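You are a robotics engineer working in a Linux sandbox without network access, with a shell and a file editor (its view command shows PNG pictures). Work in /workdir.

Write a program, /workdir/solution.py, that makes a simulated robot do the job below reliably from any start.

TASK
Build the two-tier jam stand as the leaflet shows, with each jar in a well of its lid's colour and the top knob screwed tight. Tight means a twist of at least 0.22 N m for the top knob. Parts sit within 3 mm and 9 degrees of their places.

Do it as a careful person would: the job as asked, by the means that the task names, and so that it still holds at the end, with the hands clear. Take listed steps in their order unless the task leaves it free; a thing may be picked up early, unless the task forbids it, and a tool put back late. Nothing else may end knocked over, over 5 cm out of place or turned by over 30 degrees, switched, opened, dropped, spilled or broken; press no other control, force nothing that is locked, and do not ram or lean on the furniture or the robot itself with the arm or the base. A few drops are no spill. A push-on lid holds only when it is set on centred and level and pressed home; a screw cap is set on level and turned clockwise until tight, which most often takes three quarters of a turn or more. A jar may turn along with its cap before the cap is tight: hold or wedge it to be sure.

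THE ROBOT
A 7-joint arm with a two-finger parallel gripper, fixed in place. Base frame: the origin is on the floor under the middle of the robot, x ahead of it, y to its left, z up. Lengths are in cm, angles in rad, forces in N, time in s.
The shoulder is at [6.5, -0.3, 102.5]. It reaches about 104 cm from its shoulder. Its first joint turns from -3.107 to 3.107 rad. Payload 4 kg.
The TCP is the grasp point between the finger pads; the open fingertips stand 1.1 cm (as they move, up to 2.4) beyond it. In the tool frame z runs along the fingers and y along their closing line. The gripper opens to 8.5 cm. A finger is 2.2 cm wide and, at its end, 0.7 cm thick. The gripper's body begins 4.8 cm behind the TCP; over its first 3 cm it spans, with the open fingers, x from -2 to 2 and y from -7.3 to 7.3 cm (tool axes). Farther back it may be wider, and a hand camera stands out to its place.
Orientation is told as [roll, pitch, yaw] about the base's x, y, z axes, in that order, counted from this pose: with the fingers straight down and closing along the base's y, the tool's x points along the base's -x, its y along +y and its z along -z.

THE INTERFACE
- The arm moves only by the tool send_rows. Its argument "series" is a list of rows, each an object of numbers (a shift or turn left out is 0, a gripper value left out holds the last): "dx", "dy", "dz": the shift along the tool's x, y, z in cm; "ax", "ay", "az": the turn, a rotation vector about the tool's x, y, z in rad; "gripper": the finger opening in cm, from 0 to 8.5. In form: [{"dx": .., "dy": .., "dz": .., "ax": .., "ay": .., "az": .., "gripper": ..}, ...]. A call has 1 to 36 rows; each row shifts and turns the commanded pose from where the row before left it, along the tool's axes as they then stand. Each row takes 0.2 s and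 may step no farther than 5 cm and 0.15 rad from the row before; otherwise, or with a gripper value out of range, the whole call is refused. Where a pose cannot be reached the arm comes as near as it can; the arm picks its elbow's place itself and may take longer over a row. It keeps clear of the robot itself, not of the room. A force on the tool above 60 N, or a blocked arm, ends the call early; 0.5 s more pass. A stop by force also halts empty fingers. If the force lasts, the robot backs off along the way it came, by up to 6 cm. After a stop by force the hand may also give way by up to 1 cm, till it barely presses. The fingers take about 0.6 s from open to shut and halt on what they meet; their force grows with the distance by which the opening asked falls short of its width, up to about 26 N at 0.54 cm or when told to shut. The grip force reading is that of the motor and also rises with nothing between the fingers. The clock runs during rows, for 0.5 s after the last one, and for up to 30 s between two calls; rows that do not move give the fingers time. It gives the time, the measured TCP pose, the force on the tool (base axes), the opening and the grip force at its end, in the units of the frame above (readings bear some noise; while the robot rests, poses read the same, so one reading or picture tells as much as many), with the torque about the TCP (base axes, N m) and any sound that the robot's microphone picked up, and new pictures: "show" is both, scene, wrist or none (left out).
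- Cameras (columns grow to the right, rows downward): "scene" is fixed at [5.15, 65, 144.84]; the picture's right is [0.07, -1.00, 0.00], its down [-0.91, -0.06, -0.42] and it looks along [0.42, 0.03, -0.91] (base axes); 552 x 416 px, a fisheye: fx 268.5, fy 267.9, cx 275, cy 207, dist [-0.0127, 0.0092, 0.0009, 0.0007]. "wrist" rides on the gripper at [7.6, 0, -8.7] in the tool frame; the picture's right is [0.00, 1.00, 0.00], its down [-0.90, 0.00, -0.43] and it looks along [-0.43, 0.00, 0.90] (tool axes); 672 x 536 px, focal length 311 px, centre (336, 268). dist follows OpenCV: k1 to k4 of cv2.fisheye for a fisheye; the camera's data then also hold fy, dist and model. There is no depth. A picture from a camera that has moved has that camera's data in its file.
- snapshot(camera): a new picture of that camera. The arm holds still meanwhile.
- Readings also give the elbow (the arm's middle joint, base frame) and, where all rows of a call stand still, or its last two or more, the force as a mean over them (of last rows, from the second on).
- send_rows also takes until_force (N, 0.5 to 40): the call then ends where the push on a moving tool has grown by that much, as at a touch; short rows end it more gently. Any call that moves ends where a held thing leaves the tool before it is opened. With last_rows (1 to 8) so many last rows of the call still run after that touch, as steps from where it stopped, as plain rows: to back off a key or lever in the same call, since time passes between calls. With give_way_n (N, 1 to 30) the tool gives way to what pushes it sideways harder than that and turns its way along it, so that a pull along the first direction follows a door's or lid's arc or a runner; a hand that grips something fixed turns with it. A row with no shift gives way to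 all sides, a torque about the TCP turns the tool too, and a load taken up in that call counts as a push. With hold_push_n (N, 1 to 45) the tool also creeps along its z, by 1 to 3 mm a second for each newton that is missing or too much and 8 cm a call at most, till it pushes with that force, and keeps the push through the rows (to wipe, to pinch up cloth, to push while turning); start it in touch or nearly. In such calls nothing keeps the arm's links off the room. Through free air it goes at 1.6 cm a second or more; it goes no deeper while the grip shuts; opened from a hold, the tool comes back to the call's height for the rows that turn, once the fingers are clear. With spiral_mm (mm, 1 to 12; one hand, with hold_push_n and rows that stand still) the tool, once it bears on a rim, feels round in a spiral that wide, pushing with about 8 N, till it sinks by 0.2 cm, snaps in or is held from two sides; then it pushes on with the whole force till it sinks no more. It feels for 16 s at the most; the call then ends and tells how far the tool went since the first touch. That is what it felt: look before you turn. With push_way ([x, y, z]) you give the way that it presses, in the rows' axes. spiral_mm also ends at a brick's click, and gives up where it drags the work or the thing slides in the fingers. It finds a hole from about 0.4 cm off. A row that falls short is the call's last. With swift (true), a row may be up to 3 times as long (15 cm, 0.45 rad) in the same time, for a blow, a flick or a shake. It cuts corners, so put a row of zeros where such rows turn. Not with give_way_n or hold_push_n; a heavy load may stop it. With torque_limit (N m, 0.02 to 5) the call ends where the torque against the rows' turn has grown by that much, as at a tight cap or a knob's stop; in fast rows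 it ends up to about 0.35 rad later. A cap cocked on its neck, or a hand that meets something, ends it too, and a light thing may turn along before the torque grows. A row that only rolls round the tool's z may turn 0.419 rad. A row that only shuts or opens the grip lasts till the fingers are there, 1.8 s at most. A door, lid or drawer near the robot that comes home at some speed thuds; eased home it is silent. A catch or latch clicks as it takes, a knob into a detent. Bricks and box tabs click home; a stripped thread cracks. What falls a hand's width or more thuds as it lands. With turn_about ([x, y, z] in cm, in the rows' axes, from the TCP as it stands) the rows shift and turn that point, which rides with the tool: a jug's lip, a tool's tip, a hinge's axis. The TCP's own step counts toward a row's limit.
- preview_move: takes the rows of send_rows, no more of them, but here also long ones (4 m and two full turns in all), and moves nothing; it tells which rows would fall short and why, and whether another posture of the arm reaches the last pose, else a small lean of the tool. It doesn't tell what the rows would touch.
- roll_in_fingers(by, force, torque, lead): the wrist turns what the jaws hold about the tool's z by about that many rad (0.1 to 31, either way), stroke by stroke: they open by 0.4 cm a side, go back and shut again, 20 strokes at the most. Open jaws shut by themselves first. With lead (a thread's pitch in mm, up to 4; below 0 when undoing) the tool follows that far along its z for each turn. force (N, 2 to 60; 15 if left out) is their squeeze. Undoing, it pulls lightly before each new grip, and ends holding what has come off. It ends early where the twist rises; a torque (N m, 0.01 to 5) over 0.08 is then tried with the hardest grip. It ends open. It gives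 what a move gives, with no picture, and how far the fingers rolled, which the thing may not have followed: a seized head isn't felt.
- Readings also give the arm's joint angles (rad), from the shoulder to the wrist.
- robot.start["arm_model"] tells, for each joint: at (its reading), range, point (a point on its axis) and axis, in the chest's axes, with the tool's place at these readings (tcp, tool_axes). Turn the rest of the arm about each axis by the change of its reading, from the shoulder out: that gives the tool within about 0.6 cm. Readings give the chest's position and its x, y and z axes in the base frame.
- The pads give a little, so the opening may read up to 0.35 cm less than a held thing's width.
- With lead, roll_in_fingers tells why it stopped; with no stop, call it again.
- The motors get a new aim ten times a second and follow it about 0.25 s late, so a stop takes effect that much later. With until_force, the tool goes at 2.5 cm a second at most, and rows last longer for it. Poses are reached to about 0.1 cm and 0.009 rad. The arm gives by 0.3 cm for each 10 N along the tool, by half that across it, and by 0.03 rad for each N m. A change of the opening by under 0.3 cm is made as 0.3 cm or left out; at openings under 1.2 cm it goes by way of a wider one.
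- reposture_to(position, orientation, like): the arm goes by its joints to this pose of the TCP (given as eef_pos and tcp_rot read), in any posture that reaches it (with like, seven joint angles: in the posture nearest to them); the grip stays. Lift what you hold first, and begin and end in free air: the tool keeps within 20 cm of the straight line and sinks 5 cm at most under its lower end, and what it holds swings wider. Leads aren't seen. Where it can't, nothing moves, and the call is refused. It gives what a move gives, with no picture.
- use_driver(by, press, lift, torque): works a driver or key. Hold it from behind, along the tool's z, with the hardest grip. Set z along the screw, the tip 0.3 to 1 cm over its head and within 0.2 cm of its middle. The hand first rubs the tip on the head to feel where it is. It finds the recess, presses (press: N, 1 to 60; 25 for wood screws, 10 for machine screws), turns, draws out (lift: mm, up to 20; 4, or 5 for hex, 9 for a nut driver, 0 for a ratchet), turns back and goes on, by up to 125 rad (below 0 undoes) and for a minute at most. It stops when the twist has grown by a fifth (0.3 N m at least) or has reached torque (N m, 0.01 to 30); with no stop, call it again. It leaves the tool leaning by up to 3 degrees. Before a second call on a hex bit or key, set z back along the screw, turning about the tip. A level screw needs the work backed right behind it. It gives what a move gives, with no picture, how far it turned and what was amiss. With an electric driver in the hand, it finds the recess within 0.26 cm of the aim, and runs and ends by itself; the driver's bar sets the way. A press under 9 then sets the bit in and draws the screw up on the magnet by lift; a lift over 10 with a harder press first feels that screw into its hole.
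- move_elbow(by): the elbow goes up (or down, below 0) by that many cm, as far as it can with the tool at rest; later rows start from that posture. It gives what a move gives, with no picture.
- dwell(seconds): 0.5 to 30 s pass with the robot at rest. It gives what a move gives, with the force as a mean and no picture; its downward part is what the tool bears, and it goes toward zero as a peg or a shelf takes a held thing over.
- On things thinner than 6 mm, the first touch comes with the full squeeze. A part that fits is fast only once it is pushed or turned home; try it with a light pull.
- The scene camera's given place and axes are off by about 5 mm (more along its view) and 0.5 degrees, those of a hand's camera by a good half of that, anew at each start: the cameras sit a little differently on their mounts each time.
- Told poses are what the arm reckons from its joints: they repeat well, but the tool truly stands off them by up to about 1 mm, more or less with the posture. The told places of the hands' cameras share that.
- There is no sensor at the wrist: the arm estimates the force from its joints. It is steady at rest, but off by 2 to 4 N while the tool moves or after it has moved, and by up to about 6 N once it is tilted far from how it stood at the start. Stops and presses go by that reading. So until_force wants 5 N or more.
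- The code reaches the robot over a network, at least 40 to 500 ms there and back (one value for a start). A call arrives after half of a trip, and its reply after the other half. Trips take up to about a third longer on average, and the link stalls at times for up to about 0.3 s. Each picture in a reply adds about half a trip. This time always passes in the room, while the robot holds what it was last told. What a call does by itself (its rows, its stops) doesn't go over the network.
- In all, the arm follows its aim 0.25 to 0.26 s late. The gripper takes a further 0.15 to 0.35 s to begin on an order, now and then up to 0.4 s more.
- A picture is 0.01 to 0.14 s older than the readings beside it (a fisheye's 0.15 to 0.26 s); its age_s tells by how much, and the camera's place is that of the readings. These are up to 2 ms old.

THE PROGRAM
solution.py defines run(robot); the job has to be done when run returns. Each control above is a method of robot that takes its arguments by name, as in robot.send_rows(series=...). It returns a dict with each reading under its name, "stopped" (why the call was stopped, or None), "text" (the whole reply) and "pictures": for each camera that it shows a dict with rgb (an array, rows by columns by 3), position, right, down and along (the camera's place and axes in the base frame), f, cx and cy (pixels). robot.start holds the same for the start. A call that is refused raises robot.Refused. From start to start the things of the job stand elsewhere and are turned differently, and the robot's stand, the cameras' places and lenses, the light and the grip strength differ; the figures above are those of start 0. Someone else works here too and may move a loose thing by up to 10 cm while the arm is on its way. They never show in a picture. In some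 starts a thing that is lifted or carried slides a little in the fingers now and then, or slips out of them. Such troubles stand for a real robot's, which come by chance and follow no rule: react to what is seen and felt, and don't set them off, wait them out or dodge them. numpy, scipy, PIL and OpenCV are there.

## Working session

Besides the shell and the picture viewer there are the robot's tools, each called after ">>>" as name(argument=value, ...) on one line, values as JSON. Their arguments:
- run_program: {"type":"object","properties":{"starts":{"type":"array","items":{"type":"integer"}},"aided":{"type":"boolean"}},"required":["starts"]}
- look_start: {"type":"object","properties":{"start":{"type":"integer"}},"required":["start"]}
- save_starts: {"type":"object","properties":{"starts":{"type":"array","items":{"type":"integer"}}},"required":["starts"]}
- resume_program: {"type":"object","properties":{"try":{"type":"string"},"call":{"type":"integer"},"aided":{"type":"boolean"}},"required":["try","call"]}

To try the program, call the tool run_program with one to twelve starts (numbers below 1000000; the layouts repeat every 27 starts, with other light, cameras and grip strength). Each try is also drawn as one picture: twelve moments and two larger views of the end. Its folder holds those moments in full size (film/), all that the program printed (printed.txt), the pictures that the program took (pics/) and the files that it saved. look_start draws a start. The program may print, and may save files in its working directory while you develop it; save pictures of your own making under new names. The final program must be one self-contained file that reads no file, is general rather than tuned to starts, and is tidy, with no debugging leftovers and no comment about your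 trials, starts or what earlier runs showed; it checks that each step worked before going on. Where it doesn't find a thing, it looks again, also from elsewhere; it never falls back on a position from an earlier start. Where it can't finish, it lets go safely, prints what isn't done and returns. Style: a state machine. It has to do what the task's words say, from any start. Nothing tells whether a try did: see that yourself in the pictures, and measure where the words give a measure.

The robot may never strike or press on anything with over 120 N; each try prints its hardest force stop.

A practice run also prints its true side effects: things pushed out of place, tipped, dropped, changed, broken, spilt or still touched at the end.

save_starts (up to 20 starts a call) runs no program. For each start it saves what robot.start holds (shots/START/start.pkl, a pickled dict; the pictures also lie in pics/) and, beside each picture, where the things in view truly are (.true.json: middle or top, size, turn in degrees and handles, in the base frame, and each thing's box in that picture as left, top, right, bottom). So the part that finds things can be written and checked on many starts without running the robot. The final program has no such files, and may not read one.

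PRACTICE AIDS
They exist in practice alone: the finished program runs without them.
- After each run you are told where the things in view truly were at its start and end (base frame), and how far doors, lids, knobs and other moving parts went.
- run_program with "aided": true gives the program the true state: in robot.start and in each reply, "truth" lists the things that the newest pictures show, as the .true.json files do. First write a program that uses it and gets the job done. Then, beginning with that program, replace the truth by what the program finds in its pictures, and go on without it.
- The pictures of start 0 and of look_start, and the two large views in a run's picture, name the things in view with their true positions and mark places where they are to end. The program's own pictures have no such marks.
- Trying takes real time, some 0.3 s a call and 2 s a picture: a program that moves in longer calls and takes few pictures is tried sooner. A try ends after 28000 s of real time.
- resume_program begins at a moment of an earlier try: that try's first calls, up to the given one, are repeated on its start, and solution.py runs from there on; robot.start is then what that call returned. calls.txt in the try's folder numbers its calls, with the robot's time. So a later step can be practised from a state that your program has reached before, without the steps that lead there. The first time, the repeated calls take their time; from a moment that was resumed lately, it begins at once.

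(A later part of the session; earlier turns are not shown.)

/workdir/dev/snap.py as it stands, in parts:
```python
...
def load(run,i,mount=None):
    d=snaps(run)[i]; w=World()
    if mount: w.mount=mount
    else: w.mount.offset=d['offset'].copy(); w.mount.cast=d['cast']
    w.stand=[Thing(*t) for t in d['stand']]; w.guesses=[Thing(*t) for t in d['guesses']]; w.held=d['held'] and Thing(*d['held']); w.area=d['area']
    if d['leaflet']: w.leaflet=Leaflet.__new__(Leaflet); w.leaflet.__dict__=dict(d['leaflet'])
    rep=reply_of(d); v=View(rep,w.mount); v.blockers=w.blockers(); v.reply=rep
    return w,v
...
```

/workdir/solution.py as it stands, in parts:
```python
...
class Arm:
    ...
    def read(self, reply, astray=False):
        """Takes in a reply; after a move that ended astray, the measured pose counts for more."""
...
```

```bash
cd /workdir && sed -n '/^THREAD/,$p' runs/026_start10/log.txt | cut -c1-420 | tail -60; cat runs/026_start10/printed.txt | tail; ls runs/026_start10
```

```text
    #507 roll_in_fingers t1413.5 pos[22.11, 42.91, 97.0] F[-1.0, 2.3, -0.1] M[-0.31, -0.04, -0.08] w5.03 q[1.2, 0.4, 0.1, 1.6, -0.0, 1.1, -2.0] None [] fingers rolled: 3.997 | strokes: 2
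  pic 118
    knob z 93.37 sup 0.66
CHOOSE #508 t1414.5 pose[22.11, 42.91, 97.0, -0.79, -0.0] q[1.2, 0.4, 0.1, 1.6, -0.0, 1.1, -2.0]
TIGHTEN #508 t1414.5 pose[22.11, 42.91, 97.0, -0.79, -0.0] q[1.2, 0.4, 0.1, 1.6, -0.0, 1.1, -2.0]
    #512 roll_in_fingers t1438.3 pos[22.05, 42.98, 96.92] F[-0.1, -0.2, -0.1] M[0.11, 0.1, -0.15] w5.07 q[1.2, 0.4, 0.1, 1.6, -0.0, 1.1, -2.0] None [] fingers rolled: 3.997 | strokes: 2
  pic 119
    knob z 93.32 sup 0.69
CHOOSE #513 t1439.3 pose[22.05, 42.98, 96.92, -0.79, 0.0] q[1.2, 0.4, 0.1, 1.6, -0.0, 1.1, -2.0]
TIGHTEN #513 t1439.3 pose[22.05, 42.98, 96.92, -0.79, 0.0] q[1.2, 0.4, 0.1, 1.6, -0.0, 1.1, -2.0]
    #517 roll_in_fingers t1462.5 pos[22.08, 42.97, 96.83] F[-0.3, 1.5, -1.8] M[-0.22, 0.14, -0.14] w5.07 q[1.2, 0.4, 0.1, 1.6, -0.0, 1.1, -2.0] None [] fingers rolled: 3.997 | strokes: 2
  pic 120
    knob z 93.20 sup 0.70
CHOOSE #518 t1463.5 pose[22.08, 42.97, 96.83, -0.79, -0.0] q[1.2, 0.4, 0.1, 1.6, -0.0, 1.1, -2.0]
TIGHTEN #518 t1463.5 pose[22.08, 42.97, 96.83, -0.79, -0.0] q[1.2, 0.4, 0.1, 1.6, -0.0, 1.1, -2.0]
    #522 roll_in_fingers t1488.9 pos[22.08, 42.92, 96.82] F[-0.2, 0.4, 1.2] M[-0.16, 0.15, -0.13] w5.03 q[1.2, 0.4, 0.1, 1.6, -0.0, 1.1, -2.0] None [] fingers rolled: 3.997 | strokes: 2
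  pic 121
    knob z 93.18 sup 0.68
CHOOSE #523 t1489.9 pose[22.08, 42.92, 96.82, -0.79, -0.01] q[1.2, 0.4, 0.1, 1.6, -0.0, 1.1, -2.0]
TIGHTEN #523 t1489.9 pose[22.08, 42.92, 96.82, -0.79, -0.01] q[1.2, 0.4, 0.1, 1.6, -0.0, 1.1, -2.0]
    TEXT fingers rolled: 0.017 | strokes: 2 | stopped: the twist at the wrist rose to the torque asked for
    #527 roll_in_fingers t1515.9 pos[22.07, 42.94, 96.75] F[-1.7, -0.2, -1.3] M[0.1, -0.06, -0.06] w4.95 q[0.7, 0.6, -0.9, 1.6, 0.5, 1.2, 1.5] the twist at the wrist rose to the torque asked for [] fingers rolled: 0.017 | strokes: 2 | s
  pic 122
    knob z 93.09 sup 0.49
CHOOSE #528 t1516.9 pose[22.07, 42.94, 96.75, 3.14, -0.0] q[0.7, 0.6, -0.9, 1.6, 0.5, 1.2, 1.5]
TIGHTEN #528 t1516.9 pose[22.07, 42.94, 96.75, 3.14, -0.0] q[0.7, 0.6, -0.9, 1.6, 0.5, 1.2, 1.5]
    #531 roll_in_fingers t1543.1 pos[22.06, 42.95, 96.61] F[-1.6, -0.4, 1.3] M[0.13, -0.13, -0.14] w5.03 q[1.3, 0.4, 0.1, 1.6, -0.0, 1.1, -2.0] None [] fingers rolled: 3.997 | strokes: 3
  pic 123
    knob z 93.20 sup 0.68
CHOOSE #532 t1544.0 pose[22.06, 42.95, 96.61, -0.8, 0.0] q[1.3, 0.4, 0.1, 1.6, -0.0, 1.1, -2.0]
TIGHTEN #532 t1544.0 pose[22.06, 42.95, 96.61, -0.8, 0.0] q[1.3, 0.4, 0.1, 1.6, -0.0, 1.1, -2.0]
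    TEXT fingers rolled: 0.384 | strokes: 2 | stopped: the twist at the wrist rose to the torque asked for
    #536 roll_in_fingers t1571.0 pos[21.95, 42.94, 96.79] F[0.5, 1.7, -1.1] M[-0.22, 0.22, -0.28] w4.95 q[0.7, 0.6, -0.8, 1.6, 0.4, 1.2, 1.2] the twist at the wrist rose to the torque asked for [] fingers rolled: 0.384 | strokes: 2 | s
  pic 124
    knob z 93.13 sup 0.64
CHOOSE #537 t1572.0 pose[21.95, 42.94, 96.79, 2.74, 0.0] q[0.7, 0.6, -0.8, 1.6, 0.4, 1.2, 1.2]
TIGHTEN #537 t1572.0 pose[21.95, 42.94, 96.79, 2.74, 0.0] q[0.7, 0.6, -0.8, 1.6, 0.4, 1.2, 1.2]
    TEXT fingers rolled: 0.017 | strokes: 2 | stopped: the twist at the wrist rose to the torque asked for
    #540 roll_in_fingers t1588.3 pos[22.14, 42.93, 96.75] F[1.7, 1.3, -0.3] M[-0.19, 0.41, -0.12] w4.95 q[0.7, 0.6, -0.9, 1.6, 0.5, 1.2, 1.5] the twist at the wrist rose to the torque asked for [] fingers rolled: 0.017 | strokes: 2 | s
  pic 125
    knob z 93.07 sup 0.51
CHOOSE #541 t1589.3 pose[22.14, 42.93, 96.75, 3.11, 0.0] q[0.7, 0.6, -0.9, 1.6, 0.5, 1.2, 1.5]
INSPECT #541 t1589.3 pose[22.14, 42.93, 96.75, 3.11, 0.0] q[0.7, 0.6, -0.9, 1.6, 0.5, 1.2, 1.5]
  pic 126
    tier err[-0.06, 0.02, -0.0] tilt 0/0.2 dyaw 0.2 sup 0.75 cov 0.51
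    stand True small tier sup 0.75 cov 0.51 err[-0.06, 0.02, -0.0] tilt 0/0.2 dyaw 0.2
  pic 127
    tier err[0.06, 0.04, 0.0] tilt 0/0.1 dyaw 0.1 sup 0.60 cov 0.56
    stand True small tier sup 0.60 cov 0.56 err[0.06, 0.04, 0.0] tilt 0/0.1 dyaw 0.1
  pic 128
    tier err[0.14, 0.07, -0.0] tilt 0/0.4 dyaw -0.2 sup 0.71 cov 0.49
    stand True small tier sup 0.71 cov 0.49 err[0.14, 0.07, -0.0] tilt 0/0.4 dyaw -0.2
    jars [1.0, 1.0, 1.0, 0.79, 0.73, 0.56, 0.58, 0.79, 0.83, 0.87, 0.81, 0.82] loose []
CHOOSE #551 t1627.6 pose[34.25, 34.06, 101.67, 2.51, 0.93] q[0.4, 0.6, -0.0, 1.5, -0.7, 1.6, 2.3]
FINAL jar offsets [0.01, 0.02, 0.07, 0.09, 0.09, 0.09, 0.12, 0.14, 0.14, 0.14, 0.18, 0.21] tilts 0
TWIST free back [(0.017, -0.08), (0.04, -0.04), (0.057, -0.06), (0.082, -0.09)]
TWIST free on [(0.064, -0.09), (0.04, -0.12), (0.023, -0.14), (0.005, -0.14)]
TWIST undo [(0.005, -0.49), (0.019, -0.38), (0.033, -0.59), (0.054, -0.53), (0.068, -0.27), (0.082, -0.46), (0.096, -0.37), (0.113, -0.42), (0.127, -0.47), (0.145, -0.43)]
TWIST on [(0.143, -0.11), (0.131, 0.15), (0.115, 0.16), (0.101, 0.03), (0.08, 0.1), (0.064, 0.18), (0.05, 0.08), (0.033, 0.02), (0.021, -0.14), (0.005, 0.08), (-0.011, 0.0), (-0.025, -0.09), (-0.038, 0.08), (-0.051, 0.22)]
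END real 3956 cpu 121 {'survey': 1, 'choose': 39, 'study': 1, 'approach': 21, 'grasp': 20, 'carry': 20, 'align': 20, 'lower': 20, 'release': 19, 'check': 19, 'inspect': 3, 'thread': 1, 'tighten': 14}
The stand is built, with each jar in its well and the knob tight.
end {'study': 1, 'grasp': 20, 'lower': 20, 'inspect': 3, 'tighten': 14}
calls.txt
film
film.png
log.txt
pics
printed.txt
snaps000.pkl
snaps001.pkl
snaps002.pkl
snaps003.pkl
snaps004.pkl
snaps005.pkl
snaps006.pkl
solution.py
states.pkl
```

```bash
cd /workdir && cat dev/snap.py; cat > dev/t_tw.py <<'EOF'
import pickle,sys,glob,os
for run in sys.argv[1:]:
    d=f'/workdir/runs/{run}' if glob.glob(f'/workdir/runs/{run}/snaps*') else f'/workdir/keep/{run}'
    S=[s for f in sorted(glob.glob(d+'/snaps*.pkl')) for s in pickle.load(open(f,'rb'))]
    print('==',run); first=True
    for i,s in enumerate(S):
        if s['state'] in('tighten',) or i>len(S)-4:
            T=s['reply']['truth']; T=T['things'] if isinstance(T,dict) else T
            if first: print([t for t in T if t['name']=='top knob']); first=False
            print(i,s['state'],[(t['name'],t['centre'],t.get('yaw')) for t in T if t['name'] in('top knob','jam stand foot','large tier','small tier')])
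EOF
cd dev && python3 - <<'EOF'
import sys
sys.argv=['x','026_start10','026_start8']
exec(open('/workdir/solution.py').read().split('# ================================================================ development hook')[0])
exec(open('t_tw.py').read())
EOF
```

```text
exec(open('/workdir/dev/lib.py').read())
_C={}
def snaps(run):
    if run not in _C: _C[run]=[d for f in sorted(glob.glob(f'/workdir/runs/{run}/snaps*.pkl') or glob.glob(f'/workdir/keep/{run}/snaps*.pkl')) for d in pickle.load(open(f,'rb'))]
    return _C[run]
def reply_of(d):
    rep=dict(d['reply']); p=dict(rep['pictures']['wrist']); p['rgb']=cv2.imdecode(p['rgb'],1); rep['pictures']={'wrist':p}; return rep
def load(run,i,mount=None):
    d=snaps(run)[i]; w=World()
    if mount: w.mount=mount
    else: w.mount.offset=d['offset'].copy(); w.mount.cast=d['cast']
    w.stand=[Thing(*t) for t in d['stand']]; w.guesses=[Thing(*t) for t in d['guesses']]; w.held=d['held'] and Thing(*d['held']); w.area=d['area']
    if d['leaflet']: w.leaflet=Leaflet.__new__(Leaflet); w.leaflet.__dict__=dict(d['leaflet'])
    rep=reply_of(d); v=View(rep,w.mount); v.blockers=w.blockers(); v.reply=rep
    return w,v
def truths(v):
    T=v.reply.get('truth') or []; T=T['things'] if isinstance(T,dict) else T
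    return [t for t in T if t['name'] in TN]
def true_of(v,thing):
    T=[t for t in truths(v) if TN[t['name']]==thing.kind]
    return min(T,key=lambda t:np.linalg.norm(np.array(t['centre'])-thing.middle)) if T else None
def sheet(ims,cols=2,name='a'):
    ims=list(ims)
    while len(ims)%cols: ims.append(np.zeros_like(ims[0]))
    cv2.imwrite(f'/workdir/pics/{name}.png',np.vstack([np.hstack(ims[i:i+cols]) for i in range(0,len(ims),cols)]))
def label(im,s): cv2.putText(im,str(s),(8,22),0,.7,(0,255,255),2); return im
if __name__=='__main__' and len(sys.argv)>2:
    out=[]
    for a in sys.argv[2:]:
        w,v=load(sys.argv[1],int(a.rstrip('r'))); out.append(label(draw(v,[] if a[-1]=='r' else w.blockers()+w.loose(),label=False),a))
    sheet(out,2 if len(out)<5 else 3)
== 026_start10
[]
112 tighten [('jam stand foot', [22.0, 42.9, 84.3], 63.0), ('large tier', [22.1, 42.9, 79.4], 65.0), ('small tier', [22.1, 42.9, 87.4], 65.0)]
113 tighten [('jam stand foot', [22.0, 42.9, 84.3], 63.0), ('large tier', [22.1, 42.9, 79.4], 65.0), ('small tier', [22.1, 42.9, 87.4], 65.0)]
114 tighten [('jam stand foot', [22.0, 42.9, 84.3], 63.0), ('large tier', [22.1, 42.9, 79.4], 65.0), ('small tier', [22.1, 42.9, 87.4], 65.0)]
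115 tighten [('jam stand foot', [22.0, 42.9, 84.3], 63.0), ('large tier', [22.1, 42.9, 79.4], 65.0), ('small tier', [22.1, 42.9, 87.4], 65.0)]
116 tighten [('jam stand foot', [22.0, 42.9, 84.3], 63.0), ('large tier', [22.1, 42.9, 79.4], 65.0), ('small tier', [22.1, 42.9, 87.4], 65.0)]
117 tighten [('jam stand foot', [22.0, 42.9, 84.3], 63.0), ('large tier', [22.1, 42.9, 79.4], 65.0), ('small tier', [22.1, 42.9, 87.4], 65.0)]
118 tighten [('jam stand foot', [22.0, 42.9, 84.3], 63.0), ('large tier', [22.1, 42.9, 79.4], 65.0), ('small tier', [22.1, 42.9, 87.4], 65.0)]
119 tighten [('jam stand foot', [22.0, 42.9, 84.3], 63.0), ('large tier', [22.1, 42.9, 79.4], 65.0), ('small tier', [22.1, 42.9, 87.4], 65.0)]
120 tighten [('jam stand foot', [22.0, 42.9, 84.3], 63.0), ('large tier', [22.1, 42.9, 79.4], 65.0), ('small tier', [22.1, 42.9, 87.4], 65.0)]
121 tighten [('jam stand foot', [22.0, 42.9, 84.3], 63.0), ('large tier', [22.1, 42.9, 79.4], 65.0), ('small tier', [22.1, 42.9, 87.4], 64.0)]
122 tighten [('jam stand foot', [22.0, 42.9, 84.3], 63.0), ('large tier', [22.1, 42.9, 79.4], 65.0), ('small tier', [22.1, 42.9, 87.4], 64.0)]
123 tighten [('jam stand foot', [22.0, 42.9, 84.3], 63.0), ('large tier', [22.1, 42.9, 79.4], 64.0), ('small tier', [22.1, 42.9, 87.4], 64.0)]
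124 tighten [('jam stand foot', [22.0, 42.9, 84.3], 63.0), ('large tier', [22.1, 42.9, 79.4], 64.0), ('small tier', [22.1, 42.9, 87.4], 64.0)]
125 tighten [('jam stand foot', [22.0, 42.9, 84.3], 63.0), ('large tier', [22.1, 42.9, 79.4], 64.0), ('small tier', [22.1, 42.9, 87.4], 64.0)]
126 inspect [('jam stand foot', [22.0, 42.9, 84.3], 63.0), ('large tier', [22.1, 42.9, 79.4], 64.0), ('small tier', [22.1, 42.9, 87.4], 64.0)]
127 inspect [('jam stand foot', [22.0, 42.9, 84.3], 63.0), ('large tier', [22.1, 42.9, 79.4], 64.0), ('small tier', [22.1, 42.9, 87.4], 64.0)]
128 inspect [('jam stand foot', [22.0, 42.9, 84.3], 63.0), ('large tier', [22.1, 42.9, 79.4], 64.0), ('small tier', [22.1, 42.9, 87.4], 64.0)]
== 026_start8
[]
122 tighten [('jam stand foot', [48.3, 41.1, 84.3], -31.0), ('large tier', [48.4, 41.1, 79.4], 59.0), ('small tier', [48.3, 41.1, 87.4], -32.0)]
123 tighten [('jam stand foot', [48.3, 41.1, 84.3], -31.0), ('large tier', [48.4, 41.1, 79.4], 59.0), ('small tier', [48.3, 41.1, 87.4], -32.0)]
124 tighten [('jam stand foot', [48.3, 41.1, 84.3], -31.0), ('large tier', [48.4, 41.1, 79.4], 59.0), ('small tier', [48.3, 41.1, 87.4], -32.0)]
125 tighten [('jam stand foot', [48.3, 41.1, 84.3], -31.0), ('large tier', [48.4, 41.1, 79.4], 59.0), ('small tier', [48.3, 41.1, 87.4], -32.0)]
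126 tighten [('jam stand foot', [48.3, 41.1, 84.3], -31.0), ('large tier', [48.4, 41.1, 79.4], 59.0), ('small tier', [48.3, 41.1, 87.4], -32.0)]
127 tighten [('jam stand foot', [48.4, 41.1, 84.3], -31.0), ('large tier', [48.4, 41.1, 79.4], 59.0), ('small tier', [48.3, 41.1, 87.4], -32.0)]
128 tighten [('jam stand foot', [48.4, 41.1, 84.3], -31.0), ('large tier', [48.4, 41.1, 79.4], 59.0), ('small tier', [48.3, 41.1, 87.4], -32.0)]
129 tighten [('jam stand foot', [48.4, 41.1, 84.3], -31.0), ('large tier', [48.4, 41.1, 79.4], 59.0), ('small tier', [48.3, 41.1, 87.4], -32.0)]
130 tighten [('jam stand foot', [48.4, 41.1, 84.3], -31.0), ('large tier', [48.4, 41.1, 79.4], 59.0), ('small tier', [48.3, 41.1, 87.4], -32.0)]
131 tighten [('jam stand foot', [48.4, 41.1, 84.3], -31.0), ('large tier', [48.4, 41.1, 79.4], 59.0), ('small tier', [48.3, 41.1, 87.4], -32.0)]
132 tighten [('jam stand foot', [48.4, 41.1, 84.3], -31.0), ('large tier', [48.4, 41.1, 79.4], 59.0), ('small tier', [48.3, 41.1, 87.4], -32.0)]
133 tighten [('jam stand foot', [48.4, 41.1, 84.3], -31.0), ('large tier', [48.4, 41.1, 79.4], 59.0), ('small tier', [48.3, 41.1, 87.4], -32.0)]
134 inspect [('jam stand foot', [48.4, 41.1, 84.3], -31.0), ('large tier', [48.4, 41.1, 79.4], 59.0), ('small tier', [48.3, 41.1, 87.4], -32.0)]
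135 inspect [('jam stand foot', [48.4, 41.1, 84.3], -31.0), ('large tier', [48.4, 41.1, 79.4], 59.0), ('small tier', [48.3, 41.1, 87.4], -32.0)]
136 inspect [('jam stand foot', [48.4, 41.1, 84.3], -31.0), ('large tier', [48.4, 41.1, 79.4], 59.0), ('small tier', [48.3, 41.1, 87.4], -32.0)]
```

```bash
cd /workdir && for r in 025_start3 025_start4 025_start5 025_start6 026_start8 026_start9 026_start10 026_start11 026_start13; do echo -n "$r grip $(grep -m1 gripped runs/$r/log.txt | awk '{print $NF}') : "; grep "roll_in_fingers" runs/$r/log.txt | sed 's/.*fingers rolled: \([-0-9.]*\) | strokes: \([0-9]*\).*/\1(\2)/' | tr '\n' ' '; echo;  grep "knob z" runs/$r/log.txt | awk '{printf "%s ",$3}'; echo; done; tail -5 runs/026_start10/calls.txt | cut -c1-200
```

```text
025_start3 grip 34.3 : 3.997(2) 3.997(2) 3.997(2) 3.997(2) 3.997(2) 3.997(2) 3.997(2) 3.997(2) 3.997(2) 1.239(3) 0.0(2) 
93.88 93.80 93.70 93.62 93.58 93.47 93.42 93.35 93.22 93.15 93.14 
025_start4 grip 39.4 : 3.997(2) 3.997(2) 3.997(2) 3.997(2) 3.997(2) 3.997(2) 3.997(2) 3.997(2) 3.997(2) 1.239(3) 0.017(2) 
93.86 93.87 93.73 93.67 93.60 93.50 93.41 93.38 93.26 93.19 93.16 93.16 
025_start5 grip 43.5 : 3.997(2) 3.997(2) 3.997(2) 3.997(2) 3.997(2) 3.997(2) 3.997(2) 3.997(2) 3.997(2) 1.239(3) 0.017(2) 
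93.82 93.71 93.65 93.54 93.51 93.43 93.33 93.25 93.15 93.14 93.10 
025_start6 grip 24.8 : 3.997(2) 3.997(2) 3.997(2) 3.997(2) 3.997(2) 3.997(2) 3.997(2) 3.997(2) 3.997(2) 3.997(2) 0.017(2) 0.017(2) 
93.94 93.80 93.77 93.61 93.60 93.49 93.43 93.35 93.25 93.23 93.13 93.14 
026_start8 grip 30.5 : 3.997(2) 3.997(2) 3.997(2) 3.997(2) 3.997(2) 3.997(2) 3.997(2) 3.997(2) 3.997(2) 3.997(2) 0.297(2) 0.017(2) 
93.91 93.79 93.71 93.63 93.52 93.50 93.34 93.31 93.23 93.22 93.10 93.14 
026_start9 grip 25.9 : 3.997(2) 3.997(2) 3.997(2) 3.997(2) 3.997(2) 3.997(2) 3.997(2) 3.997(2) 3.997(2) 3.997(2) 0.262(2) 0.367(2) 
93.86 93.73 93.67 93.61 93.50 93.46 93.37 93.26 93.22 93.17 93.06 93.03 
026_start10 grip 25.1 : 3.997(2) 3.997(2) 3.997(2) 3.997(2) 3.997(2) 3.997(2) 3.997(2) 3.997(2) 3.997(2) 3.997(2) 0.017(2) 3.997(3) 0.384(2) 0.017(2) 
93.83 93.79 93.71 93.57 93.57 93.48 93.37 93.32 93.20 93.18 93.09 93.20 93.13 93.07 
026_start11 grip 42.1 : 3.997(2) 3.997(2) 3.997(2) 3.997(2) 3.997(2) 3.997(2) 3.997(2) 3.997(2) 3.997(2) 1.239(3) 0.0(2) 
93.90 93.82 93.69 93.62 93.60 93.44 93.41 93.30 93.20 93.18 93.19 
026_start13 grip 39.1 : 3.997(2) 3.997(2) 3.997(2) 3.997(2) 3.997(2) 3.997(2) 3.997(2) 3.997(2) 3.997(2) 1.239(3) 0.0(2) 
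93.80 93.68 93.66 93.55 93.47 93.39 93.32 93.26 93.16 93.19 93.09 
586 1689.0 s send_rows
587 1690.6 s send_rows
588 1692.1 s send_rows
589 1693.5 s send_rows
590 1695.0 s send_rows
```

```bash
cd /workdir && cat src/b_parts.py | sed -n 1,110p; python3 dev/snap.py 026_start10 121r 122r 123r 126r
```

```text
# ---------------------------------------------------------------- the parts

RED, ORANGE, PURPLE = "red jar", "orange jar", "purple jar"
FOOT, LARGE, SMALL = "foot", "large tier", "small tier"
BLACK, BRASS, GREEN = "black sleeve", "brass sleeve", "green sleeve"
WASHER, KNOB = "washer", "top knob"
JARS, TIERS, SLEEVES = (RED, ORANGE, PURPLE), (LARGE, SMALL), (BLACK, BRASS, GREEN)
STACK = (BLACK, LARGE, BRASS, SMALL, GREEN, WASHER, KNOB)  # on the post, from the bottom up

# radius and height
SIZE = {RED: (2.07, 4.2), ORANGE: (2.07, 4.2), PURPLE: (2.07, 4.2),
        FOOT: (7.2, 20.6), LARGE: (11.5, 2.8), SMALL: (7.8, 2.8),
        BLACK: (1.23, 2.0), BRASS: (1.23, 5.2), GREEN: (1.23, 3.4),
        WASHER: (1.62, 0.8), KNOB: (1.63, 3.6)}
COUNT = {kind: 4 if kind in JARS else 1 for kind in SIZE}

FOOT_RIM, FOOT_TOP, POST_TOP = 1.0, 2.0, 17.2  # heights on the foot; the stud stands on the post
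PLATE, RING = 0.7, 1.3  # heights on a tier
LID, LABEL, KNOB_HEAD = 3.2, (0.89, 2.49), (1.8, 3.1)  # heights on a jar and on the knob
POST, HUB, HOLE = 0.49, 1.24, 0.54  # half widths of the square shapes
GLASS, JAR_BASE, KNOB_TOP, KNOB_STEM = 2.06, 1.98, 1.27, 1.08  # radii
STUD, STUD_TIP, SLEEVE_BORE, WASHER_BORE = 0.38, 0.28, 0.87, 0.5
WELL, WELL_RING = 2.25, 2.64  # radii of a well, inside and outside
TIER_PLAY = 0.035  # the angle by which a tier can tip on the post


def wells(kind):
    """The middles of a part's wells in its own frame, each with the jar that it takes."""
    if kind == LARGE:
        return [(8.7 * way(k * np.pi / 4), (RED, ORANGE)[k % 2]) for k in range(8)]
    return [(5.0 * way(k * np.pi / 2), PURPLE) for k in range(4) if kind == SMALL]


def seat(kind):
    """The height at which a part sits on the post."""
    return TABLE + FOOT_TOP + sum(SIZE[below][1] for below in STACK[:STACK.index(kind)])


def line(a, b, count, weight):
    """Edge samples (point, tangent, weight) along a straight edge."""
    s = (np.arange(count)[:, None] + 0.5) / count
    return np.hstack([a + s * (b - a), np.tile(np.append(unit(b - a), weight), (count, 1))])


def round_edges(eye, r, z0, z1, count, middle=(0, 0, 0), bore=False, crease=0.5, low=0.4, sides=0, weight=1.0):
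    """Edge samples of a cylinder or a bore that are seen from eye.

    crease weighs the near end's rim where it meets a visible wall, low the far end's rim.
    """
    out = circle(count)
    to_eye = (eye - middle) * [1, 1, 0]
    wall_seen = (out @ to_eye > r) != bore
    if eye[2] < (z0 + z1) / 2:
        z0, z1 = z1, z0
    cap_seen = abs(eye[2] - z0) > abs(z1 - z0)
    found = []
    for z, share in ((z1, np.where(wall_seen, crease if cap_seen else 1.0, float(cap_seen))),
                     (z0, low * wall_seen)):
        found.append(np.column_stack([middle + r * out + z * UP, np.cross(UP, out), weight * share]))
    distance = np.linalg.norm(to_eye)
    if sides and distance > r + 0.15 * abs(eye[2] - z1):
        for sign in (-1, 1):
            side = middle + r * way(bearing(middle, eye) + sign * np.arccos(r / distance))
            found.append(line(side + z0 * UP, side + z1 * UP, sides, 1.0))
    found = np.vstack(found)
    return found[found[:, 6] > 0]


def wall_edge(eye, r, z, count, weight):
    """Edge samples of a line round a cylinder's wall, where it faces the eye well."""
    out = circle(count)
    out = out[out @ eye - r > 0.17 * abs(eye[2] - z)]
    return np.column_stack([r * out + z * UP, np.cross(UP, out), np.full(len(out), weight)])


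def square_edges(eye, half, z0, z1, count, rim=1.0, upright=1.0, crease=0.5):
    """Edge samples of the top rim and the upright edges of a square prism."""
    found = [np.zeros((0, 7))]
    for k in range(4):
        normal, onward = way(k * np.pi / 2), way((k + 1) * np.pi / 2)
        corner = half * (normal + onward)
        seen = eye @ normal > half, eye @ onward > half
        if rim:
            middle = half * normal + z1 * UP
            found.append(line(middle - 0.8 * half * onward, middle + 0.8 * half * onward,
                              count, rim * (crease if seen[0] else 1.0)))
        if upright and any(seen):
            found.append(line(corner + z0 * UP, corner + z1 * UP, count, upright * (crease if all(seen) else 1.0)))
    return np.vstack(found)


def passes(points, eye, solids):
    """Whether the lines from these points to an eye pass by upright cylinders (x, y, radius, bottom, top)."""
    free, ray = np.ones(points.shape[:-1], bool), eye - points + 1e-9
    for x, y, r, bottom, top in solids:
        enter, leave = np.sort([(z - points[..., 2]) / ray[..., 2] for z in (bottom, top)], 0)
        enter, leave = np.maximum(enter, 0), np.minimum(leave, 1)
        nearest = (((x, y) - points[..., :2]) * ray[..., :2]).sum(-1) / (ray[..., :2] ** 2).sum(-1)
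        passing = points + ray * np.minimum(np.maximum(nearest, enter), leave)[..., None]
        free &= (enter > leave) | (apart(passing, (x, y)) > r)
    return free


def outline(kind, eye, upright):
    """Edge samples of a part as seen from eye, all in the part's own frame."""
    (r, height), body = SIZE[kind], []
    end_on = 1.0 if upright else ramp((abs(eye[2] - height / 2) - height / 2) / np.linalg.norm(eye), 0.15, 0.6)
    low = 0.3 if upright else 1.0  # the rim on which a part stands lies in its shadow
```

View /workdir/pics/a.png

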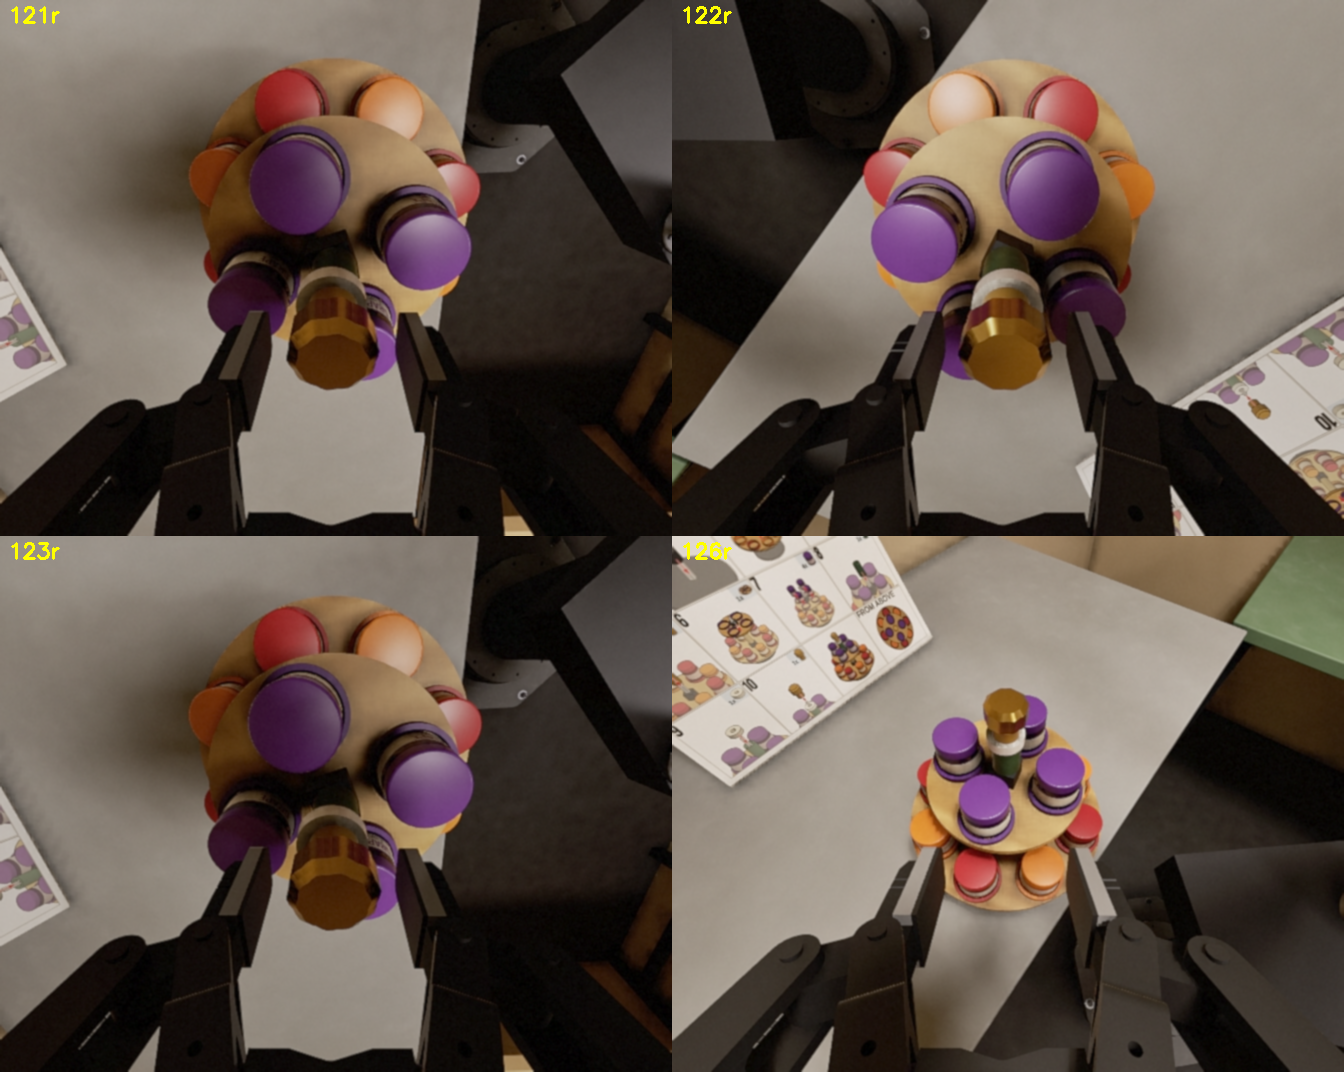

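```bash
cd /workdir && sed -n 1,92p runs/026_start12/log.txt | cut -c1-170; python3 dev/snap.py 026_start12 24 25 26 29 34 23
```

```text
SURVEY #0 t0.0 pose[48.77, -23.98, 101.17, -3.14, 0.0] q[-0.1, 0.5, 0.6, 1.4, -0.3, 1.3, -2.4]
  pic 0
  pic 1
  pic 2
  pic 3
  pic 4
  pic 5
  pic 6
  pic 7
  pic 8
  pic 9
    mount [0.1904, 0.1569, -0.3077, 0.0015, 0.0011, -0.0005] missing {} low []
CHOOSE #21 t49.6 pose[41.5, -35.21, 108.0, -0.78, 0.6] q[-0.7, 0.1, 0.1, 1.9, -0.0, 0.6, 0.0]
STUDY #21 t49.6 pose[41.5, -35.21, 108.0, -0.78, 0.6] q[-0.7, 0.1, 0.1, 1.9, -0.0, 0.6, 0.0]
  pic 10
    stand True foot sup 0.74 cov 1.00 err[-0.07, -0.05, 0.0] tilt 0/0.0 dyaw 6.0
  pic 11
    stand True foot sup 0.69 cov 1.00 err[-0.07, -0.05, 0.0] tilt 0/0.0 dyaw 6.0
  pic 12
    stand True foot sup 0.63 cov 1.00 err[-0.07, -0.05, 0.0] tilt 0/0.0 dyaw 6.0
    mount [0.169, 0.1213, -0.3233, 0.001, 0.0012, -0.0009] missing {} low []
    foot err[0.01, -0.07, 0.0] tilt 0/0.0 dyaw 3.0
CHOOSE #28 t74.7 pose[61.38, 20.29, 97.0, 1.14, 0.93] q[-0.8, 1.1, -1.4, 1.8, 0.6, 0.4, 0.6]
  JOB red jar ASIDE from[50.7, 33.6, 74.0] lean 0.0>0.0 score 0.83 to[44.0, 48.0, 74.0] grip h-0.00 t0.30 cpu 0.3
APPROACH #28 t74.7 pose[61.38, 20.29, 97.0, 1.14, 0.93] q[-0.8, 1.1, -1.4, 1.8, 0.6, 0.4, 0.6]
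  pic 13
    stand True foot sup 0.69 cov 1.00 err[0.01, -0.07, 0.0] tilt 0/0.0 dyaw 3.0
  pic 14
    stand True foot sup 0.77 cov 0.55 err[0.01, -0.07, 0.0] tilt 0/0.0 dyaw 3.0
    thing err[-0.03, -0.07, 0.0] tilt 0/0.0 score 0.84
GRASP #34 t94.3 pose[50.54, 33.49, 83.45, 0.65, 0.3] q[0.6, 0.6, -0.0, 1.7, 0.0, 0.4, -0.0]
    width 4.16
    gripped err[-0.06, -0.07, 0.06] tilt 0/0.0 38.4
CARRY #39 t103.7 pose[50.43, 33.46, 78.84, 0.65, 0.3] q[0.6, 0.7, -0.0, 1.8, 0.0, 0.3, -0.0]
    carried err[-0.06, 0.01, 0.0] tilt 0/0.3 4.16 [-0.7, -0.7, -2.4]
ALIGN #40 t107.2 pose[43.82, 47.77, 79.55, 0.9, 0.3] q[0.9, 0.8, -0.0, 1.6, 0.1, 0.5, -0.1]
  pic 15
    load err[0.08, -0.02, -0.01] tilt 0/0.3 False sup 0.96 cov 0.49 slid 0.05
LOWER #42 t109.5 pose[43.8, 47.78, 79.52, 0.9, 0.3] q[0.9, 0.8, -0.0, 1.6, 0.1, 0.5, -0.1]
    lowered err[0.05, -0.01, 0.05] tilt 0/0.3 above goal 0.05 [0.4, -0.3, 1.6]
RELEASE #44 t112.2 pose[43.79, 47.78, 77.86, 0.9, 0.3] q[0.9, 0.8, -0.0, 1.6, 0.1, 0.4, -0.0]
CHECK #46 t115.0 pose[43.79, 47.78, 82.16, 0.9, 0.3] q[0.9, 0.8, -0.0, 1.6, 0.1, 0.5, -0.0]
  pic 16
CHOOSE #47 t115.7 pose[43.79, 47.78, 82.16, 0.9, 0.3] q[0.9, 0.8, -0.0, 1.6, 0.1, 0.5, -0.0]
  JOB brass sleeve ASIDE from[46.8, 26.0, 74.0] lean 0.0>0.0 score 0.73 to[58.0, 12.0, 74.0] grip h0.00 t0.30 cpu 0.3
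APPROACH #47 t115.7 pose[43.79, 47.78, 82.16, 0.9, 0.3] q[0.9, 0.8, -0.0, 1.6, 0.1, 0.5, -0.0]
  pic 17
    stand True foot sup 0.77 cov 1.00 err[0.01, -0.07, 0.0] tilt 0/0.0 dyaw 3.0
  pic 18
    stand True foot sup 0.78 cov 0.25 err[0.01, -0.07, 0.0] tilt 0/0.0 dyaw 3.0
    thing n/a score 0.71
GRASP #53 t129.6 pose[46.44, 25.84, 83.78, 0.57, 0.3] q[0.6, 0.5, -0.0, 2.0, 0.0, 0.3, -0.0]
    width 2.48
    gripped n/a 38.7
CARRY #58 t137.8 pose[46.46, 25.78, 80.18, 0.57, 0.3] q[0.6, 0.6, -0.0, 2.0, 0.0, 0.2, -0.0]
    carried n/a 2.48 [-0.4, 0.9, -0.9]
ALIGN #59 t142.1 pose[57.7, 11.92, 80.85, 0.23, 0.3] q[0.2, 0.7, 0.0, 1.9, -0.0, 0.3, 0.0]
  pic 19
    load n/a False sup 0.66 cov 0.57 slid 0.04
LOWER #61 t144.0 pose[57.71, 11.95, 80.87, 0.23, 0.29] q[0.2, 0.7, 0.0, 1.9, -0.0, 0.3, 0.0]
    lowered n/a above goal -0.01 [0.0, -0.7, 1.5]
RELEASE #63 t146.7 pose[57.69, 11.96, 79.18, 0.23, 0.29] q[0.2, 0.7, 0.0, 1.9, -0.0, 0.3, 0.0]
CHECK #65 t149.5 pose[57.69, 11.96, 83.27, 0.23, 0.29] q[0.2, 0.6, 0.0, 1.8, -0.0, 0.4, 0.0]
  pic 20
CHOOSE #66 t150.3 pose[57.69, 11.96, 83.27, 0.23, 0.29] q[0.2, 0.6, 0.0, 1.8, -0.0, 0.4, 0.0]
  JOB foot ASIDE from[64.8, 27.5, 74.0] lean 0.0>0.0 score 0.52 to[57.3, 30.5, 74.0] grip h-0.50 t0.93 cpu 0.9
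APPROACH #66 t150.3 pose[57.69, 11.96, 83.27, 0.23, 0.29] q[0.2, 0.6, 0.0, 1.8, -0.0, 0.4, 0.0]
  pic 21
    stand True foot sup 0.82 cov 0.71 err[0.01, -0.07, 0.0] tilt 0/0.0 dyaw 3.0
  pic 22
    stand True foot sup 0.78 cov 0.77 err[0.01, -0.07, 0.0] tilt 0/0.0 dyaw 3.0
    thing err[0.01, -0.07, 0.0] tilt 0/0.0 dyaw 3.0 score 0.52
GRASP #72 t166.7 pose[63.73, 27.6, 98.92, -0.05, 0.93] q[0.3, 0.6, -0.6, 1.8, 1.6, 0.9, -2.0]
    width 0.99
    gripped err[0.09, -0.02, 0.02] tilt 0/0.9 dyaw 1.3 38.6
CARRY #77 t180.1 pose[63.64, 27.54, 82.86, -0.05, 0.92] q[0.4, 0.9, -0.5, 1.9, 2.1, 1.0, -2.5]
    carried err[-0.05, -0.03, 0.16] tilt 2/0.3 dyaw -0.2 0.99 [-1.2, 0.6, -18.1]
LOWER #78 t183.4 pose[56.47, 30.4, 84.67, 0.27, 0.94] q[0.3, 0.8, -0.6, 2.2, 2.4, 1.0, -2.6]
    lowered err[-0.14, -0.07, 0.17] tilt 1/0.3 dyaw 0.0 above goal 0.27 [-0.2, 1.2, -12.2]
RELEASE #80 t185.9 pose[56.4, 30.31, 82.96, 0.27, 0.93] q[0.3, 0.9, -0.6, 2.2, 2.4, 1.0, -2.6]
CHECK #82 t191.3 pose[56.37, 30.28, 98.47, 0.27, 0.94] q[0.3, 0.5, -0.6, 2.1, 2.0, 0.6, -2.2]
  pic 23
CHOOSE #83 t192.1 pose[56.37, 30.28, 98.47, 0.27, 0.94] q[0.3, 0.5, -0.6, 2.1, 2.0, 0.6, -2.2]
STUDY #83 t192.1 pose[56.37, 30.28, 98.47, 0.27, 0.94] q[0.3, 0.5, -0.6, 2.1, 2.0, 0.6, -2.2]
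  pic 24
    stand True foot sup 0.27 cov 0.64 err[-0.49, -0.17, 0.0] tilt 0/0.0 dyaw 0.0
  pic 25
    stand True foot sup 0.29 cov 0.84 err[-0.49, -0.17, 0.0] tilt 0/0.0 dyaw 0.0
  pic 26
    stand True foot sup 0.09 cov 0.64 err[-0.49, -0.17, 0.0] tilt 0/0.0 dyaw 0.0
    foot err[-0.43, -0.2, 0.0] tilt 0/0.0 dyaw 26.0
CHOOSE #89 t209.2 pose[54.68, 22.99, 96.98, 1.24, 0.93] q[-0.8, 1.2, -1.6, 1.9, 1.0, 0.5, 0.3]
```

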